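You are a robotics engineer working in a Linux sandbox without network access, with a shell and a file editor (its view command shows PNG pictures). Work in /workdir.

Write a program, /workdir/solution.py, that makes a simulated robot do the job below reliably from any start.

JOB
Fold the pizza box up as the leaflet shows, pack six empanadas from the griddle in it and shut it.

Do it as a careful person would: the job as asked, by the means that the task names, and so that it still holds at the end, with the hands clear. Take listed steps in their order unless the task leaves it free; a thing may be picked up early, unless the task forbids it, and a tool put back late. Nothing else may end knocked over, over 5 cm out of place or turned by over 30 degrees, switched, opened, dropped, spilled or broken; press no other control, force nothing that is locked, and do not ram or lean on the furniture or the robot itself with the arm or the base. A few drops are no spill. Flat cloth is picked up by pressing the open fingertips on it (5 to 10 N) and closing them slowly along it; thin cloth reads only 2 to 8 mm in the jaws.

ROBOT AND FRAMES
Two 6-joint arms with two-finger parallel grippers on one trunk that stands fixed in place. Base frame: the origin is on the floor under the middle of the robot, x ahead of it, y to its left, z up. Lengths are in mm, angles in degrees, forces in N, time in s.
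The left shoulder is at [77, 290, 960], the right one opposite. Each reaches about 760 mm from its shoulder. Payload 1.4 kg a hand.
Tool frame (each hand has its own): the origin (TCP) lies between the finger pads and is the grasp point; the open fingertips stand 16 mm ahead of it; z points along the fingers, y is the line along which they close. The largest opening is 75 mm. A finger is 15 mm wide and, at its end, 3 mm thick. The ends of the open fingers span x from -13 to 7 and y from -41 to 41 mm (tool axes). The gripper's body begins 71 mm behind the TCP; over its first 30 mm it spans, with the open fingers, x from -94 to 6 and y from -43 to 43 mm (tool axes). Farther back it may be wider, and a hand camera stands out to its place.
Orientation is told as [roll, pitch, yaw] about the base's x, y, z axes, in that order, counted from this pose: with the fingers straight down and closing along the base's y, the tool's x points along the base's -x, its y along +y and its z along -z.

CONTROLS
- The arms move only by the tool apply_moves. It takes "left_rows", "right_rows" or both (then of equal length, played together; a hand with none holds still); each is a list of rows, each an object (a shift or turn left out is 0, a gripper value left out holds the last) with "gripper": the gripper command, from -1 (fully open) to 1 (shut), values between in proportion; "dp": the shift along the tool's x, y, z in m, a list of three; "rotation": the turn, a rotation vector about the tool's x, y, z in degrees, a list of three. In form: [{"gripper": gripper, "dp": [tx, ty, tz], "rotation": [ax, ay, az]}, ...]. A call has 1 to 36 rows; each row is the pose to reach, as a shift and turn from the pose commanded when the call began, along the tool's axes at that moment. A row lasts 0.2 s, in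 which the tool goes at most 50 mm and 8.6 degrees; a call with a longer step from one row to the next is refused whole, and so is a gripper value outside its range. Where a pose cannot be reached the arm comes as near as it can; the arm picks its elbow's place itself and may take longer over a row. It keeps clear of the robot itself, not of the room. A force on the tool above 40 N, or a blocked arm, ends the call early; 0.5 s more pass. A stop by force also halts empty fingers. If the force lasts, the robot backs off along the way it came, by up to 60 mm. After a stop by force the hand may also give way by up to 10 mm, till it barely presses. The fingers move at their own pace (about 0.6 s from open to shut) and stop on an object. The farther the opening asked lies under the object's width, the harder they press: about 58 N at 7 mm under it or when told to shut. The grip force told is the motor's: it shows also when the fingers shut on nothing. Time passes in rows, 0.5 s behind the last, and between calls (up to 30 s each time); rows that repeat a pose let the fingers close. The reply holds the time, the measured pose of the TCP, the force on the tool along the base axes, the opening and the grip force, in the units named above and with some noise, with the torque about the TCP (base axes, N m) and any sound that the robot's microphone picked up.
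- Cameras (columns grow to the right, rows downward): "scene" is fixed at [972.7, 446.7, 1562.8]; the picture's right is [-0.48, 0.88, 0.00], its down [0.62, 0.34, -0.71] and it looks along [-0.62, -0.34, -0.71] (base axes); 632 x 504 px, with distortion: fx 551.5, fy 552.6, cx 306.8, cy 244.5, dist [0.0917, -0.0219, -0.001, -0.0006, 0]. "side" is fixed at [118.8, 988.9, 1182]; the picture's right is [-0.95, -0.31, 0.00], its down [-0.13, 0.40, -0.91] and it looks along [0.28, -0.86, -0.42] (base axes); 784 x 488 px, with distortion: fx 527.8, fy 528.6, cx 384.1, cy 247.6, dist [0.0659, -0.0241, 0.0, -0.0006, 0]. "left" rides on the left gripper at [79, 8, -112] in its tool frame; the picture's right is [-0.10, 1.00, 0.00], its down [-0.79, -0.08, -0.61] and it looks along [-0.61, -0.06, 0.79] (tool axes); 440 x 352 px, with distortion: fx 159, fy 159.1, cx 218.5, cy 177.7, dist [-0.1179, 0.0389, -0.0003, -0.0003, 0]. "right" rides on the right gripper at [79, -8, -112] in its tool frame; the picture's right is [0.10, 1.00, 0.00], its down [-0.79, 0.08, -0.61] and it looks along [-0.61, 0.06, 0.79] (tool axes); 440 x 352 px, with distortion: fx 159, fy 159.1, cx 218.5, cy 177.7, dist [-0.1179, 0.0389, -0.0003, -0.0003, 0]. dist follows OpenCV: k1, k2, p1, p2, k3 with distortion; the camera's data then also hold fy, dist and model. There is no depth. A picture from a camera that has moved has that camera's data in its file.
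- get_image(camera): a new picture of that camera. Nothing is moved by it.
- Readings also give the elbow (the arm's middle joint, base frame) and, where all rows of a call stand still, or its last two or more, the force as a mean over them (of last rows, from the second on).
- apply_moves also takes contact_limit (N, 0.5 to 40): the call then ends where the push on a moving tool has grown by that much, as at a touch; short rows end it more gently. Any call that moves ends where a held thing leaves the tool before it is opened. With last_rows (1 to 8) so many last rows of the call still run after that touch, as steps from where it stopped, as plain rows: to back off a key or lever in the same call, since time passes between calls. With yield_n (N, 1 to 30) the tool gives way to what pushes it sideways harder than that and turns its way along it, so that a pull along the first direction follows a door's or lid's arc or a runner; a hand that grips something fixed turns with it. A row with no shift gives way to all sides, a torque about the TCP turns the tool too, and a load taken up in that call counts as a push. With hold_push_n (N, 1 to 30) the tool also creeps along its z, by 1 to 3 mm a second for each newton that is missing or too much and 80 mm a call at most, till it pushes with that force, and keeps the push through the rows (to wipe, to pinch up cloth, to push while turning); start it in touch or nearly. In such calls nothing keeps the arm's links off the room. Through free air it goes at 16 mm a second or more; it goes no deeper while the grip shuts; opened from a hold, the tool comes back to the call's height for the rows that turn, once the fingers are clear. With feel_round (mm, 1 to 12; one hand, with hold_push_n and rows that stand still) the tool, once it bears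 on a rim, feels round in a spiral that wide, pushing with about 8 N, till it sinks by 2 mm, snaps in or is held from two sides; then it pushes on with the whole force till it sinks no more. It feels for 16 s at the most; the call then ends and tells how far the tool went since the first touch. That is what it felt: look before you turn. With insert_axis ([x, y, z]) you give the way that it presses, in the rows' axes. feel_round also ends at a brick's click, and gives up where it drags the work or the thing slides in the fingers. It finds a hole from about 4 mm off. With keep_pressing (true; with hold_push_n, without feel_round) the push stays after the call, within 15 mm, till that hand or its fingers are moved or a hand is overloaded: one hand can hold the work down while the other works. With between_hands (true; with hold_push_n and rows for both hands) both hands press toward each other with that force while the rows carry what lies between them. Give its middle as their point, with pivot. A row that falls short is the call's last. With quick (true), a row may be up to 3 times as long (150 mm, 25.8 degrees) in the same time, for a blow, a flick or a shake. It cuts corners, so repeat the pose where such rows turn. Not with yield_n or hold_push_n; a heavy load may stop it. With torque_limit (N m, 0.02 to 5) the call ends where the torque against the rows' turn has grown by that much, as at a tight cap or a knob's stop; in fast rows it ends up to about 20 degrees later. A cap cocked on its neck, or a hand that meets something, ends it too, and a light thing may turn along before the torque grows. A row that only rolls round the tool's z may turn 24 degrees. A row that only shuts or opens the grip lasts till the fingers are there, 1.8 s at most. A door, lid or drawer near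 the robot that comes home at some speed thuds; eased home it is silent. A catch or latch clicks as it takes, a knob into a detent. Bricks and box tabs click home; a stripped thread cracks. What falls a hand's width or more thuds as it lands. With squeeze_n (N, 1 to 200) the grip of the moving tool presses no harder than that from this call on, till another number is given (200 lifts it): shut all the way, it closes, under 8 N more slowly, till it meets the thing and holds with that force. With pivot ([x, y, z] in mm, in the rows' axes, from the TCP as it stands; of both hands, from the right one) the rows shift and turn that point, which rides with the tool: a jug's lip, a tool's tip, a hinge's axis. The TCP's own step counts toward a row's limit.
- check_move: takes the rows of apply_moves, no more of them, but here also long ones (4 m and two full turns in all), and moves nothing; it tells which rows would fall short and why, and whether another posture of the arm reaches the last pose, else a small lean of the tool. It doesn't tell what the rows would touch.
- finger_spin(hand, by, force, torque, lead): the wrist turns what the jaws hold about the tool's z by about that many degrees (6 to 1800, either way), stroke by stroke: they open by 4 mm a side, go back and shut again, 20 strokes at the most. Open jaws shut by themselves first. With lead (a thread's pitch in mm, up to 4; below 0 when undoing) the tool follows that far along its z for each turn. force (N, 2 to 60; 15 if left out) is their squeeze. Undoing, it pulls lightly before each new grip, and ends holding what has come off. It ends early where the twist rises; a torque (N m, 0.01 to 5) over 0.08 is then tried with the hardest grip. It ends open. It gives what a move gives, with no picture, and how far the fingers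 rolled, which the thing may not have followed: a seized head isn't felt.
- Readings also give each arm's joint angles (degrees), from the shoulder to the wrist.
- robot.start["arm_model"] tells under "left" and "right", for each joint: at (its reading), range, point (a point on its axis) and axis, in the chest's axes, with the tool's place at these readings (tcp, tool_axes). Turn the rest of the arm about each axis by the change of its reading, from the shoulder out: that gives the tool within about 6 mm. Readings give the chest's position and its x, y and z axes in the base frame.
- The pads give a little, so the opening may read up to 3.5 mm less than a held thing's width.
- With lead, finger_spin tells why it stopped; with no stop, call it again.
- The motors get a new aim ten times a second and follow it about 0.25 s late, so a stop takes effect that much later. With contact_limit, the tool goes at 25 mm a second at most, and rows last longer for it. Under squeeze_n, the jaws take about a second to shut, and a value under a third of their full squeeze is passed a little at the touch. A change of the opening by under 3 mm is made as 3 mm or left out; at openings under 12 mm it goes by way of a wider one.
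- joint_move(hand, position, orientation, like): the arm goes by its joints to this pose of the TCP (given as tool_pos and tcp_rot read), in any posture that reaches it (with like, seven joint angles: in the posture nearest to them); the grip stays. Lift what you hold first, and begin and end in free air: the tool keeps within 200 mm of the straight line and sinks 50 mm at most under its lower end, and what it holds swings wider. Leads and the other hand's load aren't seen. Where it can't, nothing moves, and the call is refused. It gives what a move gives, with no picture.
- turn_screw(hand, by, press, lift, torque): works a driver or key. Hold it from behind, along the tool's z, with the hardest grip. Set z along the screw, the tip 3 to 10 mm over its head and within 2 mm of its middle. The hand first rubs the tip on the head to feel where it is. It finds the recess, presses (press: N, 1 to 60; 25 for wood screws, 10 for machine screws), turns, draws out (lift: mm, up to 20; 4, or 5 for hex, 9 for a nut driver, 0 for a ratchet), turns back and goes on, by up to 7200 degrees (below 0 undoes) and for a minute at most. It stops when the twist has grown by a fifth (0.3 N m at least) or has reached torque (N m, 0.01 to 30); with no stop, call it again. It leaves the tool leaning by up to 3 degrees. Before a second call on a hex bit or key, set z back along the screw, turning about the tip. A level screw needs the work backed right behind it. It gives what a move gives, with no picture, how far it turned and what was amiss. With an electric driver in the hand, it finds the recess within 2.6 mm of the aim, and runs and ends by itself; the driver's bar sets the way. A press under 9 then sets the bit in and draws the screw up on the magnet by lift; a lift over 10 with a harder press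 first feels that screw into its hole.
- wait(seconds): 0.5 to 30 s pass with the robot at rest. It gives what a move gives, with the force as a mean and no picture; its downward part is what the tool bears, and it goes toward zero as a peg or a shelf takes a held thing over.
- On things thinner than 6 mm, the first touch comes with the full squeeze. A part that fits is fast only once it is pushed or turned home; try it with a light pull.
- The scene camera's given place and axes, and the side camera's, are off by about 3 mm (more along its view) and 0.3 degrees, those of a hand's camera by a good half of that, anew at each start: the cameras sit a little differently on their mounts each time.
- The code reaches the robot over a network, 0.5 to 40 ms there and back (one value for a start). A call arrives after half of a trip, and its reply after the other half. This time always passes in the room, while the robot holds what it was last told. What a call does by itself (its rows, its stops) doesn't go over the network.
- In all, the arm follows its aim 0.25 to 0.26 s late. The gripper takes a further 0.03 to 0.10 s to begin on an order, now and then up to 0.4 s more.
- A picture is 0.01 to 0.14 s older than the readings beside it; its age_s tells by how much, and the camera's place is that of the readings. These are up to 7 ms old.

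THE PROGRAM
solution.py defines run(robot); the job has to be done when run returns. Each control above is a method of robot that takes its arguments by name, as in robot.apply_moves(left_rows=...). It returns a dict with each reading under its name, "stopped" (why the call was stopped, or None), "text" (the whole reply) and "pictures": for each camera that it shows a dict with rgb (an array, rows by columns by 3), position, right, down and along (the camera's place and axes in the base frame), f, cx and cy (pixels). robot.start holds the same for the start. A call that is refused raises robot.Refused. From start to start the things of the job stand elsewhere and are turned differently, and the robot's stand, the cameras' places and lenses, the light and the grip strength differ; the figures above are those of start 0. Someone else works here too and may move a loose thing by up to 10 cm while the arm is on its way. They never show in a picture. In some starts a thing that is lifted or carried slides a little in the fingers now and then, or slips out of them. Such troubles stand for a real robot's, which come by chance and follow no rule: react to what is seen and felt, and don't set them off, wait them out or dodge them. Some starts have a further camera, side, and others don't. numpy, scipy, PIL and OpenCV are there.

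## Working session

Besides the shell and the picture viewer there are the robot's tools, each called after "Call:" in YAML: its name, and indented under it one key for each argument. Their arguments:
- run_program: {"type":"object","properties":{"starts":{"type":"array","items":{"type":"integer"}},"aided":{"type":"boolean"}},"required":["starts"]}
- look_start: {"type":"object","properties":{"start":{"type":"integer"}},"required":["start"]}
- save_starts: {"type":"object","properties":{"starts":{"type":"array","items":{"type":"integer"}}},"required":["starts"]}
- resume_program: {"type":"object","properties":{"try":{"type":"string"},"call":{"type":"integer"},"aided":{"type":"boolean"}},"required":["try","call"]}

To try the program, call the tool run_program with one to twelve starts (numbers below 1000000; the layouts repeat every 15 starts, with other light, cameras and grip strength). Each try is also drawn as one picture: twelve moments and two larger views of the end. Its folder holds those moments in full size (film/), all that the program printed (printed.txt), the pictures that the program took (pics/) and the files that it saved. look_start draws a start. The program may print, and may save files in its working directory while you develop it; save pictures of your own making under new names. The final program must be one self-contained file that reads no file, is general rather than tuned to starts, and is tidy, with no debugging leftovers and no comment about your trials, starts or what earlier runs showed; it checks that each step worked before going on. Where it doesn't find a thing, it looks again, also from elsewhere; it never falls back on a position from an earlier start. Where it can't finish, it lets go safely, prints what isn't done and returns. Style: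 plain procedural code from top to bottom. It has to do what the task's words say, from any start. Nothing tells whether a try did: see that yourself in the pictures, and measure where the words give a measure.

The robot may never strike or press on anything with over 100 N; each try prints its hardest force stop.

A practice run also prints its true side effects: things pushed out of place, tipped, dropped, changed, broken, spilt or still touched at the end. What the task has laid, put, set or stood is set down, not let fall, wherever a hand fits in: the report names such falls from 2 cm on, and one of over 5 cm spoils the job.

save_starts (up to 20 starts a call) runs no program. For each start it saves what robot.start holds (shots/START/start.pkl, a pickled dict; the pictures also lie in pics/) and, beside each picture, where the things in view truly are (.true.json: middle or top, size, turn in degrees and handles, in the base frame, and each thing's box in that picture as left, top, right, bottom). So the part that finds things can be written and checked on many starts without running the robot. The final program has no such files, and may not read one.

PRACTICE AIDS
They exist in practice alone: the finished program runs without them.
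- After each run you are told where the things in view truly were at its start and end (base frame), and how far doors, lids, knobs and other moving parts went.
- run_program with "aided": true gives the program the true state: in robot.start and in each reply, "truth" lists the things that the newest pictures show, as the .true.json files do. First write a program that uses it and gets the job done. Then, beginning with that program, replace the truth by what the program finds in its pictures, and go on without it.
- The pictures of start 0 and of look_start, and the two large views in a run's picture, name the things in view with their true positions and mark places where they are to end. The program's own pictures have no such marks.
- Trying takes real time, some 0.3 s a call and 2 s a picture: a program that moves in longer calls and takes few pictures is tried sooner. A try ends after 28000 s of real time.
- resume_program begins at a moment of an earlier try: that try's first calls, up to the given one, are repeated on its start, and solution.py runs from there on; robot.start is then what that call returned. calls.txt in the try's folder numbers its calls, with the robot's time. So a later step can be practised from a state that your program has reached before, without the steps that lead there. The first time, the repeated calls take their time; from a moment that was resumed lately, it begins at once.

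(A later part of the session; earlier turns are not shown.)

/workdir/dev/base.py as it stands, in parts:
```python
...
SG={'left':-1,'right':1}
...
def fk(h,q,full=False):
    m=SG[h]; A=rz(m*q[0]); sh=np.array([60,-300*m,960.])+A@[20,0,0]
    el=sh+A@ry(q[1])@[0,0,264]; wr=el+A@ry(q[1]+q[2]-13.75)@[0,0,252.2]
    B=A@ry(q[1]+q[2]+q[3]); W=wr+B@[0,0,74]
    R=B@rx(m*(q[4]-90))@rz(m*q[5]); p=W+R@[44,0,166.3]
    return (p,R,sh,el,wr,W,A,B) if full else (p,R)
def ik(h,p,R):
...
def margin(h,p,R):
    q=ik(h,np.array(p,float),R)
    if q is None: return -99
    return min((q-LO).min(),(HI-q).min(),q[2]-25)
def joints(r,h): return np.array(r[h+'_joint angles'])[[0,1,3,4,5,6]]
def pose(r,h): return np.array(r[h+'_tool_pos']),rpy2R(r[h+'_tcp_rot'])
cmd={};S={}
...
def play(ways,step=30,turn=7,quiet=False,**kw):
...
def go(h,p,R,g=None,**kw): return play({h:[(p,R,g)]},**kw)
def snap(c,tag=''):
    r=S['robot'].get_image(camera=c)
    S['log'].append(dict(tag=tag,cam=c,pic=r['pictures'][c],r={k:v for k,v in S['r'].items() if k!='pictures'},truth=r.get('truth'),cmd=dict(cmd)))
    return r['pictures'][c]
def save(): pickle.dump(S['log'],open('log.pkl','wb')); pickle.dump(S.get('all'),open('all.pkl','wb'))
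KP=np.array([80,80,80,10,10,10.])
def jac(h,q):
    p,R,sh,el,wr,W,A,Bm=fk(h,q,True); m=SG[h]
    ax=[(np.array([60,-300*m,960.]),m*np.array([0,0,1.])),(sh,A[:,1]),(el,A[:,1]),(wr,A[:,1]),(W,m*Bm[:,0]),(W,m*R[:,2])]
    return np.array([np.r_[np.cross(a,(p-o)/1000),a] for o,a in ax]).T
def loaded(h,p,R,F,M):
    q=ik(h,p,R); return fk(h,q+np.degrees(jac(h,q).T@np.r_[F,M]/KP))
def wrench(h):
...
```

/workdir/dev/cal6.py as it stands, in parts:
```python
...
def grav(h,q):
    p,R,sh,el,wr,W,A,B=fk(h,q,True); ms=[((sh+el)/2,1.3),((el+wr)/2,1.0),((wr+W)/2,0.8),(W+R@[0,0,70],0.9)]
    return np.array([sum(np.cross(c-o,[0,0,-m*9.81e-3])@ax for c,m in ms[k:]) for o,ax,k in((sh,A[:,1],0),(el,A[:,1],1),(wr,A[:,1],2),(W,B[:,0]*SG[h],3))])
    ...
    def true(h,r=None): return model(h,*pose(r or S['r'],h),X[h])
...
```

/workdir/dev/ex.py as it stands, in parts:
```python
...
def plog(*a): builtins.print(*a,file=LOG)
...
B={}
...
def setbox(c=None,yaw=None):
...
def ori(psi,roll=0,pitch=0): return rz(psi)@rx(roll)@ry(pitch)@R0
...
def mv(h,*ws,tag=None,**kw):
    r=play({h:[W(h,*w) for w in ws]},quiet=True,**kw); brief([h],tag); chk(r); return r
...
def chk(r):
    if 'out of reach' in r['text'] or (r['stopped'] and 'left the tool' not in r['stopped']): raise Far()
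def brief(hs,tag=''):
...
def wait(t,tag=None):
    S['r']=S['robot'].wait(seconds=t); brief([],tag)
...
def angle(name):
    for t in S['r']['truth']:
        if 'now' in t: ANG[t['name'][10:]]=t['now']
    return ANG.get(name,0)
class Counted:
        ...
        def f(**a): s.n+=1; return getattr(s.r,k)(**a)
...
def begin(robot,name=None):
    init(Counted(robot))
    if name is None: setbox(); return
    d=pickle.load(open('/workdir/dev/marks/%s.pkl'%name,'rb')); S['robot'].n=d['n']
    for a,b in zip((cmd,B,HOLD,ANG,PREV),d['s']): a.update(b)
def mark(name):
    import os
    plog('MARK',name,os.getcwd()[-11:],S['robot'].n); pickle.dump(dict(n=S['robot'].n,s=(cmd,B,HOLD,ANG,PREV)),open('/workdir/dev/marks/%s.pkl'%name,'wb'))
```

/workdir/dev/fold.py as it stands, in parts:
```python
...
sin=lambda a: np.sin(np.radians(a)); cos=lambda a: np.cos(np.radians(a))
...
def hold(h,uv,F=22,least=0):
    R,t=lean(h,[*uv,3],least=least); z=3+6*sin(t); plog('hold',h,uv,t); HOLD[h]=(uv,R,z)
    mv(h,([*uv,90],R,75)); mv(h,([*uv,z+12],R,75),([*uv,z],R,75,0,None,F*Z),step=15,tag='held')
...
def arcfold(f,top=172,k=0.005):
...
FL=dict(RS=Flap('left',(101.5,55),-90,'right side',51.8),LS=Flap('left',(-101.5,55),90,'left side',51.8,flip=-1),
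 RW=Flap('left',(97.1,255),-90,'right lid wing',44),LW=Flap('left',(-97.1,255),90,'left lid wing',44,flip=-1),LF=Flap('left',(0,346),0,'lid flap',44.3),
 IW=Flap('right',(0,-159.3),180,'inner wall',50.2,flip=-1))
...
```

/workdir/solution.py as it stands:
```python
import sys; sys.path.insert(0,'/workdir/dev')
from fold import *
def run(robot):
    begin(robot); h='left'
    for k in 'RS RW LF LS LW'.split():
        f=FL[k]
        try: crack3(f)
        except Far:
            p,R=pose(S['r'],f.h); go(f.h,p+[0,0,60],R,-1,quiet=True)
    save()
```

Call:
run_program:
  starts: [6]
  aided: true

```text
start 6: the program ran to its end; ended at 56 s after 35 calls; force stops 0; side effects: none; picture: runs/030_start6/film.png
truly, at the start (base frame, mm): pizza box middle [408.0, 156.0, 741.0], turned 8.0 degrees; empanada middle [358.0, -203.0, 757.0], turned -6.0 degrees; pizza box inside top [408.0, 158.0, 743.0], turned 8.0 degrees; empanada middle [460.0, -205.0, 757.0], turned 5.0 degrees; empanada middle [359.0, -125.0, 757.0], turned 3.0 degrees; empanada middle [563.0, -207.0, 757.0], turned -3.0 degrees; empanada middle [462.0, -127.0, 757.0], turned -4.0 degrees; empanada middle [565.0, -129.0, 757.0], turned 4.0 degrees; pizza box left side middle [283.0, 138.0, 741.0], turned to 0.0 degrees (shut 90.0, open 0.0); pizza box left front ear middle [301.0, 12.0, 741.0], turned to -0.0 degrees (shut 90.0, open 0.0); pizza box front wall middle [427.0, 30.0, 741.0], turned to -0.0 degrees (shut 90.0, open 0.0); pizza box wall top middle [431.0, 2.0, 741.0], turned to -0.0 degrees (shut 90.0, open 0.0); pizza box inner wall middle [435.0, -27.0, 741.0], turned to 0.0 degrees (shut 90.0, open 0.0); pizza box left back ear middle [265.0, 263.0,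 741.0], turned to 0.0 degrees (shut 90.0, open 0.0); pizza box back wall middle [390.0, 282.0, 741.0], turned to -0.0 degrees (shut 90.0, open 0.0); griddle middle [461.0, -168.0, 745.0], turned -91.0 degrees
truly, at the end (base frame, mm): pizza box middle [404.0, 153.0, 742.0], turned 9.0 degrees; empanada middle [358.0, -203.0, 757.0], turned -6.0 degrees; pizza box inside top [404.0, 155.0, 743.0], turned 9.0 degrees; empanada middle [460.0, -205.0, 757.0], turned 5.0 degrees; empanada middle [359.0, -125.0, 757.0], turned 3.0 degrees; empanada middle [563.0, -207.0, 757.0], turned -3.0 degrees; empanada middle [462.0, -127.0, 757.0], turned -4.0 degrees; empanada middle [565.0, -129.0, 757.0], turned 4.0 degrees; pizza box left lid wing middle [251.0, 386.0, 742.0], turned to 0.2 degrees (shut 90.0, open 0.0); pizza box lid middle [367.0, 400.0, 741.0], turned to 0.0 degrees (shut 90.0, open 0.0); pizza box left back ear middle [260.0, 260.0, 742.0], turned to 0.0 degrees (shut 90.0, open 0.0); pizza box lid flap middle [350.0, 516.0, 742.0], turned to 0.0 degrees (shut 90.0, open 0.0); pizza box back wall middle [385.0, 279.0, 742.0], turned to -0.0 degrees (shut 90.0, open 0.0); pizza box right lid wing middle [483.0, 420.0, 742.0], turned to 0.1 degrees (shut 90.0, open 0.0); pizza box left side middle [279.0, 134.0, 742.0], turned to 0.7 degrees (shut 90.0, open 0.0); pizza box right back ear middle [511.0, 297.0, 742.0], turned to 0.0 degrees (shut 90.0, open 0.0)
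truly, parts that move: pizza box left side turns from 90 (shut) to 0 (open) degrees: 0 at the start, 0 to 0.7 on the way, 0.7 at the end; pizza box left front ear turns from 90 (shut) to 0 (open) degrees: -0 at the start, -0 to -0 on the way, 0 at the end; pizza box front wall turns from 90 (shut) to 0 (open) degrees: -0 at the start, -0 to 0.1 on the way, 0 at the end; pizza box wall top turns from 90 (shut) to 0 (open) degrees: -0 at the start, -0 to -0 on the way, 0 at the end; pizza box inner wall turns from 90 (shut) to 0 (open) degrees: 0 at the start, 0 to 0 on the way, 0 at the end; pizza box left back ear turns from 90 (shut) to 0 (open) degrees: 0 at the start, 0 to 0 on the way, 0 at the end; pizza box back wall turns from 90 (shut) to 0 (open) degrees: -0 at the start, -0.1 to -0 on the way, -0 at the end; pizza box right side turns from 90 (shut) to 0 (open) degrees: 0 at the start, 0 to 0 on the way, 0 at the end
```

```bash
cd /workdir; ./lg 60 200
```

```text
/workdir/runs/030_start6/
--- crack3 right side 16 6 36 5
close: l [84 53  0][152  53  -3] F[  2   0 -21] w68/12.7 box=410,156,741/8/0
crack: l [87 52  0][138  52  27] F[ -1   1 -20] w58/0.1 box=407,156,741/8/0
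rest: box=407,156,742/8/0
--- crack3 right lid wing 16 6 36 5
close: l [ 73 248   0][138 249  -3] F[ 12   1 -22] w65/12.3 box=406,155,742/8/0
crack: l [ 79 248  -1][122 248  20] F[ -2   3 -21] w48/0.0 box=405,155,742/9/0
rest: 
--- crack3 lid flap 16 6 36 5
close: l [  2 325   1][  2 390  -2] F[  5   3 -22] w65/14.0 box=405,156,742/9/0
crack: l [  3 331   1][  2 374  22] F[  6   1 -19] w48/0.1 box=405,153,742/9/0
rest: 
--- crack3 left side 16 6 36 5
close: l [-157   54   -1][-91  54   1] F[  3   0 -23] w66/0.0 box=405,153,741/9/0
crack: l [-141   53   30][-89  53   2] F[  5  -2 -20] w58/0.1 LS=1
rest: box=405,153,742/9/0
--- crack3 left lid wing 16 6 36 5
close: l [-148  248   -1][-86 248   0] F[  1  -1 -26] w62/0.0 
crack: l [-128  248   24][-82 248   2] F[  9   3 -22] w51/0.1 box=404,153,742/9/0
rest: 
```

```bash
cd /workdir/dev; cat >> fold.py <<'E'
def tipnow(h,f):
    p,R=true(h); return (p+R@[0,f*S['r'][h+'_gripper_width']/2,16]-B['c'])@B['R']
def crack4(f,D=18,Fi=4,sq=13,top=36,turn=3,a=16):
    h,O,o,L=f.h,f.O,f.o,f.L; t0=angle(f.name); plog('--- crack4',f.name,D,Fi,sq,top,turn,a)
    x0=L*cos(t0); w=min(75,a+x0+7); r0=-np.degrees(3/w); P=f.P(x0+7-w,3)
    mv(h,(P+[0,0,67],O(0),w,-o),squeeze_n=sq)
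    mv(h,(P+[0,0,10],O(r0),w,-o),(P,O(r0),w,-o,None,3*Z,3*Z),step=12,tag='land')
    P=tipnow(h,-o)
    mv(h,(P,O(r0),w,-o,None,D*Z,3*Z-2*f.d),(P,O(r0),w-7,-o,1,D*Z,3*Z-Fi*f.d),tag='close')
    w=S['r'][h+'_gripper_width']; P=tipnow(h,-o); a=w-x0; way=[]
    for t in np.arange(turn,top+1,turn)*1.0:
        dx,dz=a+L*cos(max(t,t0)),L*sin(t)
        way.append((P,O(r0+np.degrees(np.arctan2(dz,dx))),np.hypot(dx,dz),-o,1,D*Z,-Fi*f.d))
    mv(h,*way,turn=8.5,tag='crack'); R=way[-1][1]
    mv(h,(P,R,75,-o,None,5*Z),(P-8*f.d+[0,0,6],O(15),75,-o),(P-8*f.d+[0,0,67],O(0),75,-o),turn=8); snap(h); wait(.5,'rest'); setbox()
E
sed -i 's/crack3/crack4/' ../solution.py
```

```text
(no output)
```

Call:
run_program:
  starts: [6]
  aided: true

```text
start 6: the program ran to its end; ended at 62 s after 33 calls; force stops 0; side effects: none; picture: runs/031_start6/film.png
truly, at the start (base frame, mm): pizza box middle [408.0, 156.0, 741.0], turned 8.0 degrees; empanada middle [358.0, -203.0, 757.0], turned -6.0 degrees; pizza box inside top [408.0, 158.0, 743.0], turned 8.0 degrees; empanada middle [460.0, -205.0, 757.0], turned 5.0 degrees; empanada middle [359.0, -125.0, 757.0], turned 3.0 degrees; empanada middle [563.0, -207.0, 757.0], turned -3.0 degrees; empanada middle [462.0, -127.0, 757.0], turned -4.0 degrees; empanada middle [565.0, -129.0, 757.0], turned 4.0 degrees; pizza box left side middle [283.0, 138.0, 741.0], turned to 0.0 degrees (shut 90.0, open 0.0); pizza box left front ear middle [301.0, 12.0, 741.0], turned to -0.0 degrees (shut 90.0, open 0.0); pizza box front wall middle [427.0, 30.0, 741.0], turned to -0.0 degrees (shut 90.0, open 0.0); pizza box wall top middle [431.0, 2.0, 741.0], turned to -0.0 degrees (shut 90.0, open 0.0); pizza box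 inner wall middle [435.0, -27.0, 741.0], turned to 0.0 degrees (shut 90.0, open 0.0); pizza box left back ear middle [265.0, 263.0, 741.0], turned to 0.0 degrees (shut 90.0, open 0.0); pizza box back wall middle [390.0, 282.0, 741.0], turned to -0.0 degrees (shut 90.0, open 0.0); griddle middle [461.0, -168.0, 745.0], turned -91.0 degrees
truly, at the end (base frame, mm): pizza box middle [409.0, 147.0, 742.0], turned 9.0 degrees; empanada middle [358.0, -203.0, 757.0], turned -6.0 degrees; pizza box inside top [408.0, 148.0, 743.0], turned 9.0 degrees; empanada middle [460.0, -205.0, 757.0], turned 5.0 degrees; empanada middle [359.0, -125.0, 757.0], turned 3.0 degrees; empanada middle [563.0, -207.0, 757.0], turned -3.0 degrees; empanada middle [462.0, -127.0, 757.0], turned -4.0 degrees; empanada middle [565.0, -129.0, 757.0], turned 4.0 degrees; pizza box left lid wing middle [254.0, 378.0, 745.0], turned to 10.6 degrees (shut 90.0, open 0.0); pizza box left back ear middle [264.0, 252.0, 746.0], turned to 0.0 degrees (shut 90.0, open 0.0); pizza box lid middle [370.0, 393.0, 741.0], turned to 0.0 degrees (shut 90.0, open 0.0); pizza box back wall middle [389.0, 272.0, 742.0], turned to -0.0 degrees (shut 90.0, open 0.0); pizza box lid flap middle [352.0, 508.0, 746.0], turned to 13.6 degrees (shut 90.0, open 0.0); pizza box left side middle [283.0, 127.0, 746.0], turned to 10.0 degrees (shut 90.0, open 0.0); pizza box right lid wing middle [485.0, 414.0, 746.0], turned to 14.3 degrees (shut 90.0, open 0.0); pizza box right back ear middle [514.0, 292.0, 747.0], turned to 0.0 degrees (shut 90.0, open 0.0)
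truly, parts that move: pizza box left side turns from 90 (shut) to 0 (open) degrees: 0 at the start, 0 to 10 on the way, 10 at the end; pizza box left front ear turns from 90 (shut) to 0 (open) degrees: -0 at the start, -0 to -0 on the way, 0 at the end; pizza box front wall turns from 90 (shut) to 0 (open) degrees: -0 at the start, -0 to -0 on the way, 0 at the end; pizza box wall top turns from 90 (shut) to 0 (open) degrees: -0 at the start, -0 to -0 on the way, 0 at the end; pizza box inner wall turns from 90 (shut) to 0 (open) degrees: 0 at the start, 0 to 0 on the way, 0 at the end; pizza box left back ear turns from 90 (shut) to 0 (open) degrees: 0 at the start, 0 to 0 on the way, 0 at the end; pizza box back wall turns from 90 (shut) to 0 (open) degrees: -0 at the start, -0 to -0 on the way, -0 at the end; pizza box right side turns from 90 (shut) to 0 (open) degrees: 0 at the start, 0 to 12.3 on the way, 12.3 at the end
```

```bash
cd /workdir; ./lg 60 200
```

```text
/workdir/runs/031_start6/
--- crack4 right side 18 4 13 36 3 16
land: l [81 54  3][156  54  -2] F[-2  1 -6] w75/0.0 box=408,156,741/8/0
close: l [81 52  0][148  52  -3] F[  7  -4 -20] w67/10.7 box=409,156,741/8/0
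crack: l [78 54 -2][132  54  23] F[ -6   1 -18] w59/0.1 box=407,156,741/8/0 RS=12
rest: box=406,156,742/8/0
--- crack4 right lid wing 18 4 13 36 3 16
land: l [ 79 252   2][145 252  -1] F[-2  0 -6] w66/0.0 
close: l [ 78 249  -1][135 250  -4] F[-11   0 -20] w57/15.7 box=407,156,742/8/0
crack: l [ 86 251   3][129 252  24] F[0 0 0] w48/0.0 RW=14 stopped in row 12 (left hand): the arm was blocked (hand on something outside); the comman
--- crack4 lid flap 18 4 13 36 3 16
land: l [ -7 328   3][ -7 396  -1] F[-6 -3 -5] w69/0.1 box=406,156,742/8/0
close: l [ -7 326   1][ -7 387  -2] F[ -6  -6 -20] w61/11.7 
crack: l [ -7 325   1][ -7 378  22] F[ -1  -6 -18] w56/8.4 lid flap=37
rest: box=406,155,742/8/0 lid flap=14
--- crack4 left side 18 4 13 36 3 16
land: l [-172   51    3][-97  51   2] F[ 1  2 -9] w75/0.1 box=406,155,741/8/0
close: l [-157   47   -1][-101   47    1] F[  4   0 -20] w56/11.8 box=404,153,741/8/0
crack: l [-124   45   14][-102   44    2] F[  7  -2 -17] w25/0.1 box=407,152,741/9/0 LS=10
rest: 
--- crack4 left lid wing 18 4 13 36 3 16
land: l [-161  248    3][-95 247   2] F[  0   3 -14] w66/0.0 box=407,152,742/9/0
close: l [-146  239   -1][-98 239   2] F[  7  -1 -24] w48/0.0 box=407,148,742/9/0
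crack: l [-132  239   21][-98 239   2] F[ 12   0 -19] w40/8.7 box=409,147,742/9/0 LW=33
rest: LW=11
```

```bash
cd /workdir/dev; cat > fric.py <<'E'
from cal6 import *
import glob
for h in('left','right'):
    D=[]
    for f in sorted(glob.glob('../runs/*/all.pkl')):
        A=pickle.load(open(f,'rb'))
        if not A: continue
        for (c0,r0),(c1,r1) in zip(A,A[1:]):
            if r1['stopped'] or 'out of reach' in r1['text'] or r1[h+'_tool_pos'][2]<790: continue
            q=ik(h,*pose(r1,h)); qc=ik(h,*c1[h]); dq=q-ik(h,*pose(r0,h))
            if abs(dq).max()<1 or q[2]<28: continue
            D.append(np.r_[q,qc-q,dq,grav(h,q)])
    D=np.array(D); print(h,len(D))
    if len(D)<5: continue
    for j in range(6):
        e=D[:,6+j]; d=D[:,12+j]
        print(j,*['%s n%d %.2f+-%.2f'%(n,m.sum(),np.median(e[m]),np.subtract(*np.percentile(e[m],[84,16]))/2) for n,m in(('+',d>2),('-',d<-2),('0',abs(d)<0.3)) if m.sum()>1])
E
python3 fric.py
```

```text
left 105
0 + n16 0.15+-0.37 - n37 -0.11+-0.18 0 n18 -0.02+-0.16
1 + n26 -0.39+-1.63 - n65 -0.20+-0.67 0 n3 -1.71+-0.85
2 + n40 0.78+-0.87 - n58 -0.11+-0.53 0 n2 1.29+-0.83
3 + n63 0.15+-1.10 - n31 -0.20+-1.40 0 n2 1.41+-3.46
4 + n6 0.38+-0.77 - n31 -0.25+-0.32 0 n29 -0.03+-0.82
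5 + n18 0.25+-0.41 - n37 -0.05+-0.35 0 n18 0.02+-0.62
right 4
```

```bash
cd /workdir; cat > solution.py <<'E'
import sys; sys.path.insert(0,'/workdir/dev')
from fold import *
def run(robot):
    begin(robot); rng=np.random.default_rng(0)
    for h in('left','right'):
        m=-SG[h]; k=0
        while k<22:
            p=np.array([rng.uniform(270,520),m*rng.uniform(130,450),rng.uniform(840,880)]); R=ori(rng.uniform(-90,90),rng.uniform(-25,25),rng.uniform(-25,25))
            if margin(h,p,R)<14: continue
            k+=1; r=go(h,p,R,quiet=True)
            if r['stopped'] or 'out of' in r['text']: plog('bad',h,k,r['text'][-300:]); 
            for s in(4,2,1,.5):
                q=ik(h,p,R)+rng.uniform(-1,1,6)*s; p,R=fk(h,q); go(h,p,R,quiet=True)
        go(h,[300,m*420,950],ori(0),quiet=True)
    save()
E
cat > dev/fric.py <<'E'
from cal6 import *
import sys
A=pickle.load(open(sys.argv[1]+'/all.pkl','rb'))
np.set_printoptions(precision=2)
for h in('left','right'):
    D=[]
    for (c0,r0),(c1,r1) in zip(A,A[1:]):
        q=ik(h,*pose(r1,h)); qc=ik(h,*c1[h]); dc=qc-ik(h,*c0[h]); dq=q-ik(h,*pose(r0,h))
        if abs(dc).max()<0.01: continue
        D.append(np.r_[q,qc-q,dq,dc,0,grav(h,q),0])
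    D=np.array(D); print(h,len(D))
    for j in range(6):
        e=D[:,6+j]; d=D[:,12+j]; dc=D[:,18+j]; m=abs(d)>0.15; M=np.c_[np.ones(len(d)),np.sign(d),D[:,24+j]]
        x=np.linalg.lstsq(M[m],e[m],rcond=None)[0]; r=e-M@x
        print(j,m.sum(),x,'res %.2f'%r[m].std(),'big %.2f small %.2f'%(np.mean(((e-M@(x*[1,0,1]))*np.sign(d))[abs(d)>5]),np.mean(((e-M@(x*[1,0,1]))*np.sign(d))[m&(abs(d)<2)])),'stuck',(abs(d)<0.05).sum(),'%.2f'%np.abs(dc[abs(d)<0.05]).max(initial=0))
E
```

```text
(no output)
```

Call:
run_program:
  starts: [6]

```text
start 6: the program crashed; ended at 0 s after 0 calls; force stops 0; side effects: none; picture: runs/032_start6/film.png
truly, at the start (base frame, mm): pizza box middle [408.0, 156.0, 741.0], turned 8.0 degrees; empanada middle [358.0, -203.0, 757.0], turned -6.0 degrees; pizza box inside top [408.0, 158.0, 743.0], turned 8.0 degrees; empanada middle [460.0, -205.0, 757.0], turned 5.0 degrees; empanada middle [359.0, -125.0, 757.0], turned 3.0 degrees; empanada middle [563.0, -207.0, 757.0], turned -3.0 degrees; empanada middle [462.0, -127.0, 757.0], turned -4.0 degrees; empanada middle [565.0, -129.0, 757.0], turned 4.0 degrees; pizza box left side middle [283.0, 138.0, 741.0], turned to 0.0 degrees (shut 90.0, open 0.0); pizza box left front ear middle [301.0, 12.0, 741.0], turned to -0.0 degrees (shut 90.0, open 0.0); pizza box front wall middle [427.0, 30.0, 741.0], turned to -0.0 degrees (shut 90.0, open 0.0); pizza box wall top middle [431.0, 2.0, 741.0], turned to -0.0 degrees (shut 90.0, open 0.0); pizza box inner wall middle [435.0, -27.0, 741.0], turned to 0.0 degrees (shut 90.0, open 0.0); pizza box left back ear middle [265.0, 263.0, 741.0], turned to 0.0 degrees (shut 90.0, open 0.0); pizza box back wall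 middle [390.0, 282.0, 741.0], turned to -0.0 degrees (shut 90.0, open 0.0); griddle middle [461.0, -168.0, 745.0], turned -91.0 degrees
truly, at the end (base frame, mm): pizza box middle [408.0, 156.0, 741.0], turned 8.0 degrees; empanada middle [358.0, -203.0, 757.0], turned -6.0 degrees; pizza box inside top [408.0, 158.0, 743.0], turned 8.0 degrees; empanada middle [460.0, -205.0, 757.0], turned 5.0 degrees; empanada middle [359.0, -125.0, 757.0], turned 3.0 degrees; empanada middle [563.0, -207.0, 757.0], turned -3.0 degrees; empanada middle [462.0, -127.0, 757.0], turned -4.0 degrees; empanada middle [565.0, -129.0, 757.0], turned 4.0 degrees; pizza box left side middle [283.0, 138.0, 741.0], turned to 0.0 degrees (shut 90.0, open 0.0); pizza box left front ear middle [301.0, 12.0, 741.0], turned to -0.0 degrees (shut 90.0, open 0.0); pizza box front wall middle [427.0, 30.0, 741.0], turned to -0.0 degrees (shut 90.0, open 0.0); pizza box wall top middle [431.0, 2.0, 741.0], turned to -0.0 degrees (shut 90.0, open 0.0); pizza box inner wall middle [435.0, -27.0, 741.0], turned to 0.0 degrees (shut 90.0, open 0.0); pizza box left back ear middle [265.0, 263.0, 741.0], turned to 0.0 degrees (shut 90.0, open 0.0); pizza box back wall middle [390.0, 282.0, 741.0], turned to -0.0 degrees (shut 90.0, open 0.0); griddle middle [461.0, -168.0, 745.0], turned -91.0 degrees
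truly, parts that move: pizza box left side turns from 90 (shut) to 0 (open) degrees: 0 at the start, 0 to 0 on the way, 0 at the end; pizza box left front ear turns from 90 (shut) to 0 (open) degrees: -0 at the start, -0 to -0 on the way, -0 at the end; pizza box front wall turns from 90 (shut) to 0 (open) degrees: -0 at the start, -0 to -0 on the way, -0 at the end; pizza box wall top turns from 90 (shut) to 0 (open) degrees: -0 at the start, -0 to -0 on the way, -0 at the end; pizza box inner wall turns from 90 (shut) to 0 (open) degrees: 0 at the start, 0 to 0 on the way, 0 at the end; pizza box left back ear turns from 90 (shut) to 0 (open) degrees: 0 at the start, 0 to 0 on the way, 0 at the end; pizza box back wall turns from 90 (shut) to 0 (open) degrees: -0 at the start, -0 to -0 on the way, -0 at the end
Traceback (most recent call last):
  File "solution.py", line 4, in run
    begin(robot); rng=np.random.default_rng(0)
    ~~~~~^^^^^^^
  File "/workdir/dev/ex.py", line 91, in begin
    if name is None: setbox(); return
                     ~~~~~~^^
  File "/workdir/dev/ex.py", line 17, in setbox
    T={t['name']:t for t in S['r']['truth']}; P=[];Q=[]
                            ~~~~~~^^^^^^^^^
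KeyError: 'truth'
```

Call:
run_program:
  starts: [6]
  aided: true

```text
start 6: the program ran to its end; ended at 267 s after 222 calls; force stops 0; side effects: none; picture: runs/033_start6/film.png
truly, at the start (base frame, mm): pizza box middle [408.0, 156.0, 741.0], turned 8.0 degrees; empanada middle [358.0, -203.0, 757.0], turned -6.0 degrees; pizza box inside top [408.0, 158.0, 743.0], turned 8.0 degrees; empanada middle [460.0, -205.0, 757.0], turned 5.0 degrees; empanada middle [359.0, -125.0, 757.0], turned 3.0 degrees; empanada middle [563.0, -207.0, 757.0], turned -3.0 degrees; empanada middle [462.0, -127.0, 757.0], turned -4.0 degrees; empanada middle [565.0, -129.0, 757.0], turned 4.0 degrees; pizza box left side middle [283.0, 138.0, 741.0], turned to 0.0 degrees (shut 90.0, open 0.0); pizza box left front ear middle [301.0, 12.0, 741.0], turned to -0.0 degrees (shut 90.0, open 0.0); pizza box front wall middle [427.0, 30.0, 741.0], turned to -0.0 degrees (shut 90.0, open 0.0); pizza box wall top middle [431.0, 2.0, 741.0], turned to -0.0 degrees (shut 90.0, open 0.0); pizza box inner wall middle [435.0, -27.0, 741.0], turned to 0.0 degrees (shut 90.0, open 0.0); pizza box left back ear middle [265.0, 263.0, 741.0], turned to 0.0 degrees (shut 90.0, open 0.0); pizza box back wall middle [390.0, 282.0, 741.0], turned to -0.0 degrees (shut 90.0, open 0.0); griddle middle [461.0, -168.0, 745.0], turned -91.0 degrees
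truly, at the end (base frame, mm): pizza box middle [408.0, 156.0, 741.0], turned 8.0 degrees; empanada middle [358.0, -203.0, 757.0], turned -6.0 degrees; pizza box inside top [408.0, 158.0, 743.0], turned 8.0 degrees; empanada middle [460.0, -205.0, 757.0], turned 5.0 degrees; empanada middle [359.0, -125.0, 757.0], turned 3.0 degrees; empanada middle [563.0, -207.0, 757.0], turned -3.0 degrees; empanada middle [462.0, -127.0, 757.0], turned -4.0 degrees; empanada middle [565.0, -129.0, 757.0], turned 4.0 degrees; sponge middle [310.0, -540.0, 836.0], turned 0.0 degrees; pizza box left lid wing middle [256.0, 390.0, 741.0], turned to 0.0 degrees (shut 90.0, open 0.0); pizza box lid middle [373.0, 403.0, 741.0], turned to 0.0 degrees (shut 90.0, open 0.0); pizza box lid flap middle [356.0, 519.0, 741.0], turned to 0.0 degrees (shut 90.0, open 0.0); pizza box left back ear middle [265.0, 263.0, 741.0], turned to 0.0 degrees (shut 90.0, open 0.0); pizza box back wall middle [390.0, 282.0, 741.0], turned to -0.0 degrees (shut 90.0, open 0.0); pastry ball middle [310.0, -670.0, 836.0], turned 83.0 degrees; pizza box right lid wing middle [488.0, 423.0, 741.0], turned to 0.0 degrees (shut 90.0, open 0.0)
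truly, parts that move: pizza box left side turns from 90 (shut) to 0 (open) degrees: 0 at the start, 0 to 0 on the way, 0 at the end; pizza box left front ear turns from 90 (shut) to 0 (open) degrees: -0 at the start, -0 to -0 on the way, -0 at the end; pizza box front wall turns from 90 (shut) to 0 (open) degrees: -0 at the start, -0 to -0 on the way, -0 at the end; pizza box wall top turns from 90 (shut) to 0 (open) degrees: -0 at the start, -0 to -0 on the way, -0 at the end; pizza box inner wall turns from 90 (shut) to 0 (open) degrees: 0 at the start, 0 to 0 on the way, 0 at the end; pizza box left back ear turns from 90 (shut) to 0 (open) degrees: 0 at the start, 0 to 0 on the way, 0 at the end; pizza box back wall turns from 90 (shut) to 0 (open) degrees: -0 at the start, -0 to -0 on the way, -0 at the end; pizza box right side turns from 90 (shut) to 0 (open) degrees: 0 at the start, 0 to 0 on the way, 0 at the end
```

```bash
cd /workdir/dev; cut -c1-200 ../runs/033_start6/log.txt | head -8; python3 fric.py ../runs/033_start6
```

```text
left 110
0 85 [0.04 0.15 0.  ] res 0.18 big 0.17 small 0.16 stuck 7 0.44
1 74 [ 0.17  0.25 -0.02] res 0.27 big 0.26 small 0.27 stuck 16 1.01
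2 85 [-0.56  0.17  0.11] res 0.40 big 0.22 small 0.17 stuck 9 0.67
3 84 [-0.08  0.14 -0.09] res 0.34 big 0.11 small 0.13 stuck 9 0.63
4 78 [0.01 0.19 0.03] res 0.15 big 0.17 small 0.20 stuck 15 0.32
5 90 [0.06 0.2  0.  ] res 0.21 big 0.28 small 0.17 stuck 5 0.51
right 111
0 98 [0.02 0.15 0.  ] res 0.19 big 0.19 small 0.12 stuck 2 0.26
1 75 [-0.    0.29  0.  ] res 0.28 big 0.38 small 0.25 stuck 19 1.19
2 89 [-0.21  0.3   0.05] res 0.30 big 0.30 small 0.27 stuck 8 0.48
3 91 [ 0.02  0.19 -0.1 ] res 0.30 big 0.26 small 0.16 stuck 6 0.70
4 90 [-0.06  0.22 -0.16] res 0.19 big 0.13 small 0.23 stuck 10 0.75
5 83 [0.01 0.19 0.  ] res 0.22 big 0.27 small 0.15 stuck 10 0.74
```

```bash
cd /workdir/dev; cat > lag.py <<'E'
from cal6 import *
import glob
D=[]
for f in sorted(glob.glob('../runs/*/all.pkl')):
    A=pickle.load(open(f,'rb'))
    for c,r in A or []:
        if r['stopped']:
            if 'blocked' in r['stopped']: t=r['text']
            continue
        for h in('left','right'):
            p,R=pose(r,h); D.append((np.linalg.norm(p-c[h][0]),np.degrees(Rot.from_matrix(R@c[h][1].T).magnitude()),abs(ik(h,p,R)-ik(h,*c[h])).max(),f[8:11]))
print([tuple(np.round(d[:3]).tolist())+(d[3],) for d in sorted(D)[::-1][:40:3]])
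print([tuple(np.round(d[:3]).tolist())+(d[3],) for d in sorted(D,key=lambda d:-d[1])[:16]])
print([l for l in t.split('\n') if 'blocked' in l])
A=pickle.load(open('../runs/027_start6/all.pkl','rb')); print([l for l in A[-1][1]['text'].split('\n') if 'stopped' in l])
E
python3 lag.py
```

```text
[(142.0, 27.0, 14.0, '024'), (132.0, 21.0, 14.0, '023'), (132.0, 21.0, 14.0, '023'), (131.0, 21.0, 14.0, '023'), (131.0, 21.0, 14.0, '023'), (131.0, 21.0, 14.0, '023'), (123.0, 25.0, 15.0, '024'), (122.0, 17.0, 11.0, '022'), (121.0, 17.0, 11.0, '022'), (121.0, 17.0, 11.0, '022'), (121.0, 17.0, 11.0, '022'), (121.0, 17.0, 11.0, '022'), (121.0, 17.0, 11.0, '022'), (121.0, 17.0, 11.0, '022')]
[(142.0, 27.0, 14.0, '024'), (131.0, 25.0, 13.0, '024'), (123.0, 25.0, 15.0, '024'), (108.0, 23.0, 14.0, '024'), (141.0, 22.0, 15.0, '023'), (113.0, 22.0, 12.0, '024'), (103.0, 21.0, 12.0, '024'), (111.0, 21.0, 14.0, '021'), (131.0, 21.0, 14.0, '023'), (131.0, 21.0, 14.0, '023'), (132.0, 21.0, 14.0, '023'), (132.0, 21.0, 14.0, '023'), (131.0, 21.0, 14.0, '023'), (109.0, 21.0, 14.0, '021'), (132.0, 21.0, 14.0, '023'), (132.0, 21.0, 14.0, '023')]
['stopped in row 12 (left hand): the arm was blocked (hand on something outside); the commanded pose is now the measured one']
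['stopped in row 9 (left hand): the force on the tool passed its limit at 40 N (the readings are from after the stop); the commanded pose is now the measured one']
```

```bash
cd /workdir
cd dev; python3 - <<'E'
s=open('base.py').read()
s=s.replace("q=ik(h,p,R); return fk(h,q+np.degrees(jac(h,q).T@np.r_[F,M]/KP))","q=ik(h,p,R); d=np.degrees(jac(h,q).T@np.r_[F,M]/KP); return fk(h,q+d*min(1,12.5/max(abs(d).max(),1e-6)))")
open('base.py','w').write(s)
E
cat >> fold.py <<'E'
def foldup(f,top=140,k=0.005):
    plog('=====',f.name)
    for i in range(4):
        if angle(f.name)>11.5: break
        crack4(f,top=42 if angle(f.name)<6 else 48)
    arcfold(f,top,k)
SS=np.linspace(0,66,23)
FING=np.array([[x,y*np.interp(s,[0,16,71],[3,7,22])*(1 if x>0 else .6),-s] for s in SS for x in(6,np.interp(s,[0,16,44,66],[-6,-20,-50,-94])) for y in(-1,1)])
def reachout(R,d,up):
    P=FING@R.T; return (P[P[:,2]<up]@d).max()
def ear(h,su,sv,R,top=140,r=40,zt=24):
    nm=('right' if su>0 else 'left'); sg=angle(nm+' side'); name=nm+(' back ear' if sv>0 else ' front ear'); plog('=====',name,sg)
    e=np.array([su*cos(sg),0,sin(sg)]); n=np.array([-su*sin(sg),0,cos(sg)]); v=np.array([0,sv,0.]); H=np.array([su*101.5,sv*98.2,1.5])+zt*e
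    def T(t,gap=0):
        m=sin(t)*v-cos(t)*n; return H+r*(cos(t)*v+sin(t)*n)+m*(1.5+gap+reachout(R,-m,50-zt))
    m=lambda t: sin(t)*v-cos(t)*n
    t0=angle(name)
    mv(h,(T(t0,10)+[0,0,60],R,0),squeeze_n=200); mv(h,(T(t0,10),R,0),tag='in')
    ts=np.linspace(t0,top,15); way=[(T(t),R,0,0,None,-m(t)*(0.5+t/100)) for t in ts]
    mv(h,*way[:8],tag='half'); mv(h,*way[8:],way[-1],tag='top'); snap(h)
    mv(h,*[(T(t,2),R,0) for t in(120,100,80)],(T(70,8),R,0),(T(70,8)+[0,0,60],R,0)); snap(h); wait(.5,'rest'); setbox()
E
cat > ../solution.py <<'E'
import sys; sys.path.insert(0,'/workdir/dev')
from fold import *
def run(robot):
    begin(robot); h='left'
    try:
        mv(h,([60,80,130],ori(-90),75))
        hold('right',(0,-75))
        foldup(FL['RS']); mark('rs')
        foldup(FL['LS']); mark('sides')
        ear(h,1,1,ori(0)); ear(h,-1,1,ori(0)); mark('be')
    except Far: pass
    save()
E
```

```text
(no output)
```

Call:
run_program:
  starts: [6]
  aided: true

```text
start 6: the program ran to its end; ended at 7 s after 3 calls; force stops 0; side effects: none; picture: runs/034_start6/film.png
truly, at the start (base frame, mm): pizza box middle [408.0, 156.0, 741.0], turned 8.0 degrees; empanada middle [358.0, -203.0, 757.0], turned -6.0 degrees; pizza box inside top [408.0, 158.0, 743.0], turned 8.0 degrees; empanada middle [460.0, -205.0, 757.0], turned 5.0 degrees; empanada middle [359.0, -125.0, 757.0], turned 3.0 degrees; empanada middle [563.0, -207.0, 757.0], turned -3.0 degrees; empanada middle [462.0, -127.0, 757.0], turned -4.0 degrees; empanada middle [565.0, -129.0, 757.0], turned 4.0 degrees; pizza box left side middle [283.0, 138.0, 741.0], turned to 0.0 degrees (shut 90.0, open 0.0); pizza box left front ear middle [301.0, 12.0, 741.0],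 turned to -0.0 degrees (shut 90.0, open 0.0); pizza box front wall middle [427.0, 30.0, 741.0], turned to -0.0 degrees (shut 90.0, open 0.0); pizza box wall top middle [431.0, 2.0, 741.0], turned to -0.0 degrees (shut 90.0, open 0.0); pizza box inner wall middle [435.0, -27.0, 741.0], turned to 0.0 degrees (shut 90.0, open 0.0); pizza box left back ear middle [265.0, 263.0, 741.0], turned to 0.0 degrees (shut 90.0, open 0.0); pizza box back wall middle [390.0, 282.0, 741.0], turned to -0.0 degrees (shut 90.0, open 0.0); griddle middle [461.0, -168.0, 745.0], turned -91.0 degrees
truly, at the end (base frame, mm): pizza box middle [408.0, 156.0, 741.0], turned 8.0 degrees; empanada middle [358.0, -203.0, 757.0], turned -6.0 degrees; pizza box inside top [408.0, 158.0, 743.0], turned 8.0 degrees; empanada middle [460.0, -205.0, 757.0], turned 5.0 degrees; empanada middle [359.0, -125.0, 757.0], turned 3.0 degrees; empanada middle [563.0, -207.0, 757.0], turned -3.0 degrees; empanada middle [462.0, -127.0, 757.0], turned -4.0 degrees; empanada middle [565.0, -129.0, 757.0], turned 4.0 degrees; pizza box front wall middle [427.0, 30.0, 741.0], turned to -0.0 degrees (shut 90.0, open 0.0); pizza box wall top middle [431.0, 2.0, 741.0], turned to -0.0 degrees (shut 90.0, open 0.0); pizza box inner wall middle [435.0, -27.0, 741.0], turned to 0.0 degrees (shut 90.0, open 0.0); pizza box right front ear middle [552.0, 48.0, 741.0], turned to -0.0 degrees (shut 90.0, open 0.0); pizza box back wall middle [390.0, 282.0, 741.0], turned to -0.0 degrees (shut 90.0, open 0.0); pizza box left front ear middle [301.0, 12.0, 741.0], turned to -0.0 degrees (shut 90.0, open 0.0); pizza box right back ear middle [516.0, 300.0, 741.0], turned to 0.0 degrees (shut 90.0, open 0.0); pizza box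 right side middle [534.0, 174.0, 741.0], turned to 0.0 degrees (shut 90.0, open 0.0)
truly, parts that move: pizza box left side turns from 90 (shut) to 0 (open) degrees: 0 at the start, 0 to 0 on the way, 0 at the end; pizza box left front ear turns from 90 (shut) to 0 (open) degrees: -0 at the start, -0 to -0 on the way, -0 at the end; pizza box front wall turns from 90 (shut) to 0 (open) degrees: -0 at the start, -0 to -0 on the way, -0 at the end; pizza box wall top turns from 90 (shut) to 0 (open) degrees: -0 at the start, -0 to -0 on the way, -0 at the end; pizza box inner wall turns from 90 (shut) to 0 (open) degrees: 0 at the start, 0 to 0 on the way, 0 at the end; pizza box left back ear turns from 90 (shut) to 0 (open) degrees: 0 at the start, 0 to 0 on the way, 0 at the end; pizza box back wall turns from 90 (shut) to 0 (open) degrees: -0 at the start, -0 to -0 on the way, -0 at the end; pizza box right back ear turns from 90 (shut) to 0 (open) degrees: 0 at the start, 0 to 0 on the way, 0 at the end
```

```bash
cd /workdir; ./lg 60 200
```

```text
/workdir/runs/034_start6/
hold right (0, -75) 15
held: r [  28 -107   77][-18 -47  77] F[0 0 0] w75/0.0 box=408,156,741/8/0 right hand out of reach, approached as far as the arm can: row 2 (row 2: the arm would mee
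```

```bash
cd /workdir; cat > solution.py <<'E'
import sys; sys.path.insert(0,'/workdir/dev')
from fold import *
def rows(h,ws):
    p0,Ra=cmd[h]; return [dict(dp=(Ra.T@(p-p0)/1000).tolist(),rotation=Rot.from_matrix(Ra.T@R).as_rotvec(degrees=True).tolist()) for p,R in ws]
def run(robot):
    begin(robot); rng=np.random.default_rng(1); out=[]
    play({'left':[([380,380,860],ori(0))],'right':[([380,-380,860],ori(0))]},quiet=True)
    def rnd(h): return rz(rng.uniform(-180,180))
    def O(h,lim):
        a=rng.uniform(0,360); return rz(a)@ry(rng.uniform(0,lim))@rz(-a)@ori(rng.uniform(-110,110)+SG[h]*25)
    while len(out)<420:
        if len(out)<260:
            a=np.array([rng.uniform(280,500),rng.uniform(0,200),rng.uniform(755,850)]); b=a+[rng.uniform(-90,90),0,0]; b[2]=rng.uniform(755,830)
            Ra,Rb=O('left',35),O('right',50)
            W_={'left':[(a+[0,s,0],Ra) for s in np.linspace(150,0,31)],'right':[(b-[0,s,0],Rb) for s in np.linspace(180,30,31)]}
        else:
            Ra=O('left',45); a=np.array([170,rng.uniform(0,520),rng.uniform(755,860)])
            W_={'left':[(a+[s,0,0],Ra) for s in np.linspace(180,0,31)]}
        if min(margin(h,*w[k]) for h,w in W_.items() for k in(0,15,25))<2: continue
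        try: r=robot.check_move(**{h+'_rows':rows(h,w) for h,w in W_.items()})
        except robot.Refused as e: plog(e); continue
        out.append((W_,r['text']))
    pickle.dump(out,open('chk.pkl','wb'))
    for k in(0,1,2,3,300,301,302): plog(out[k][1][:700]); plog()
E
```

```text
(no output)
```

Call:
run_program:
  starts: [6]
  aided: true

```text
start 6: the program ran to its end; ended at 22 s after 421 calls; force stops 0; side effects: none; picture: runs/035_start6/film.png
truly, at the start (base frame, mm): pizza box middle [408.0, 156.0, 741.0], turned 8.0 degrees; empanada middle [358.0, -203.0, 757.0], turned -6.0 degrees; pizza box inside top [408.0, 158.0, 743.0], turned 8.0 degrees; empanada middle [460.0, -205.0, 757.0], turned 5.0 degrees; empanada middle [359.0, -125.0, 757.0], turned 3.0 degrees; empanada middle [563.0, -207.0, 757.0], turned -3.0 degrees; empanada middle [462.0, -127.0, 757.0], turned -4.0 degrees; empanada middle [565.0, -129.0, 757.0], turned 4.0 degrees; pizza box left side middle [283.0, 138.0, 741.0], turned to 0.0 degrees (shut 90.0, open 0.0); pizza box left front ear middle [301.0, 12.0, 741.0], turned to -0.0 degrees (shut 90.0, open 0.0); pizza box front wall middle [427.0, 30.0, 741.0], turned to -0.0 degrees (shut 90.0, open 0.0); pizza box wall top middle [431.0, 2.0, 741.0], turned to -0.0 degrees (shut 90.0, open 0.0); pizza box inner wall middle [435.0, -27.0, 741.0], turned to 0.0 degrees (shut 90.0, open 0.0); pizza box left back ear middle [265.0, 263.0, 741.0], turned to 0.0 degrees (shut 90.0, open 0.0); pizza box back wall middle [390.0, 282.0, 741.0], turned to -0.0 degrees (shut 90.0, open 0.0); griddle middle [461.0, -168.0, 745.0], turned -91.0 degrees
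truly, at the end (base frame, mm): pizza box middle [408.0, 156.0, 741.0], turned 8.0 degrees; empanada middle [358.0, -203.0, 757.0], turned -6.0 degrees; pizza box inside top [408.0, 158.0, 743.0], turned 8.0 degrees; empanada middle [460.0, -205.0, 757.0], turned 5.0 degrees; empanada middle [359.0, -125.0, 757.0], turned 3.0 degrees; empanada middle [563.0, -207.0, 757.0], turned -3.0 degrees; empanada middle [462.0, -127.0, 757.0], turned -4.0 degrees; empanada middle [565.0, -129.0, 757.0], turned 4.0 degrees; pizza box lid middle [373.0, 403.0, 741.0], turned to 0.0 degrees (shut 90.0, open 0.0); pizza box back wall middle [390.0, 282.0, 741.0], turned to -0.0 degrees (shut 90.0, open 0.0); pizza box right lid wing middle [488.0, 423.0, 741.0], turned to 0.0 degrees (shut 90.0, open 0.0); pizza box left lid wing middle [256.0, 390.0, 741.0], turned to 0.0 degrees (shut 90.0, open 0.0); sponge middle [310.0, -540.0, 836.0], turned 0.0 degrees; pizza box lid flap middle [356.0, 519.0, 741.0], turned to 0.0 degrees (shut 90.0, open 0.0); pizza box right back ear middle [516.0, 300.0, 741.0], turned to 0.0 degrees (shut 90.0, open 0.0); pizza box left back ear middle [265.0, 263.0, 741.0], turned to 0.0 degrees (shut 90.0, open 0.0)
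truly, parts that move: pizza box left side turns from 90 (shut) to 0 (open) degrees: 0 at the start, 0 to 0 on the way, 0 at the end; pizza box left front ear turns from 90 (shut) to 0 (open) degrees: -0 at the start, -0 to -0 on the way, -0 at the end; pizza box front wall turns from 90 (shut) to 0 (open) degrees: -0 at the start, -0 to -0 on the way, -0 at the end; pizza box wall top turns from 90 (shut) to 0 (open) degrees: -0 at the start, -0 to -0 on the way, -0 at the end; pizza box inner wall turns from 90 (shut) to 0 (open) degrees: 0 at the start, 0 to 0 on the way, 0 at the end; pizza box left back ear turns from 90 (shut) to 0 (open) degrees: 0 at the start, 0 to 0 on the way, 0 at the end; pizza box back wall turns from 90 (shut) to 0 (open) degrees: -0 at the start, -0 to -0 on the way, -0 at the end; pizza box lid turns from 90 (shut) to 0 (open) degrees: 0 at the start, 0 to 0 on the way, 0 at the end
```

```bash
cd /workdir; ./lg 30 420
```

```text
/workdir/runs/035_start6/
left hand would fall short: row 29 (row 29: the arm would meet the other arm; short by 5.0 mm and 0.0 degrees; another posture of the arm reaches the last pose)

every row is in reach

every row is in reach

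left hand would fall short: row 9 (row 9: the arm would meet the other arm; short by 5.0 mm and 0.0 degrees; another posture of the arm reaches the last pose)

left hand would fall short: row 23, 24, 25, 26, 27, 28, 29, 30, 31 (row 23: the arm would meet the robot's body; short by 7.0 mm and 0.0 degrees; no clear posture reaches the last pose from here)

left hand would fall short: row 25, 26, 27, 28, 29, 30, 31 (row 25: the arm would meet the robot's body; short by 4.0 mm and 0.0 degrees; no clear posture reaches the last pose from here)

every row is in reach
```

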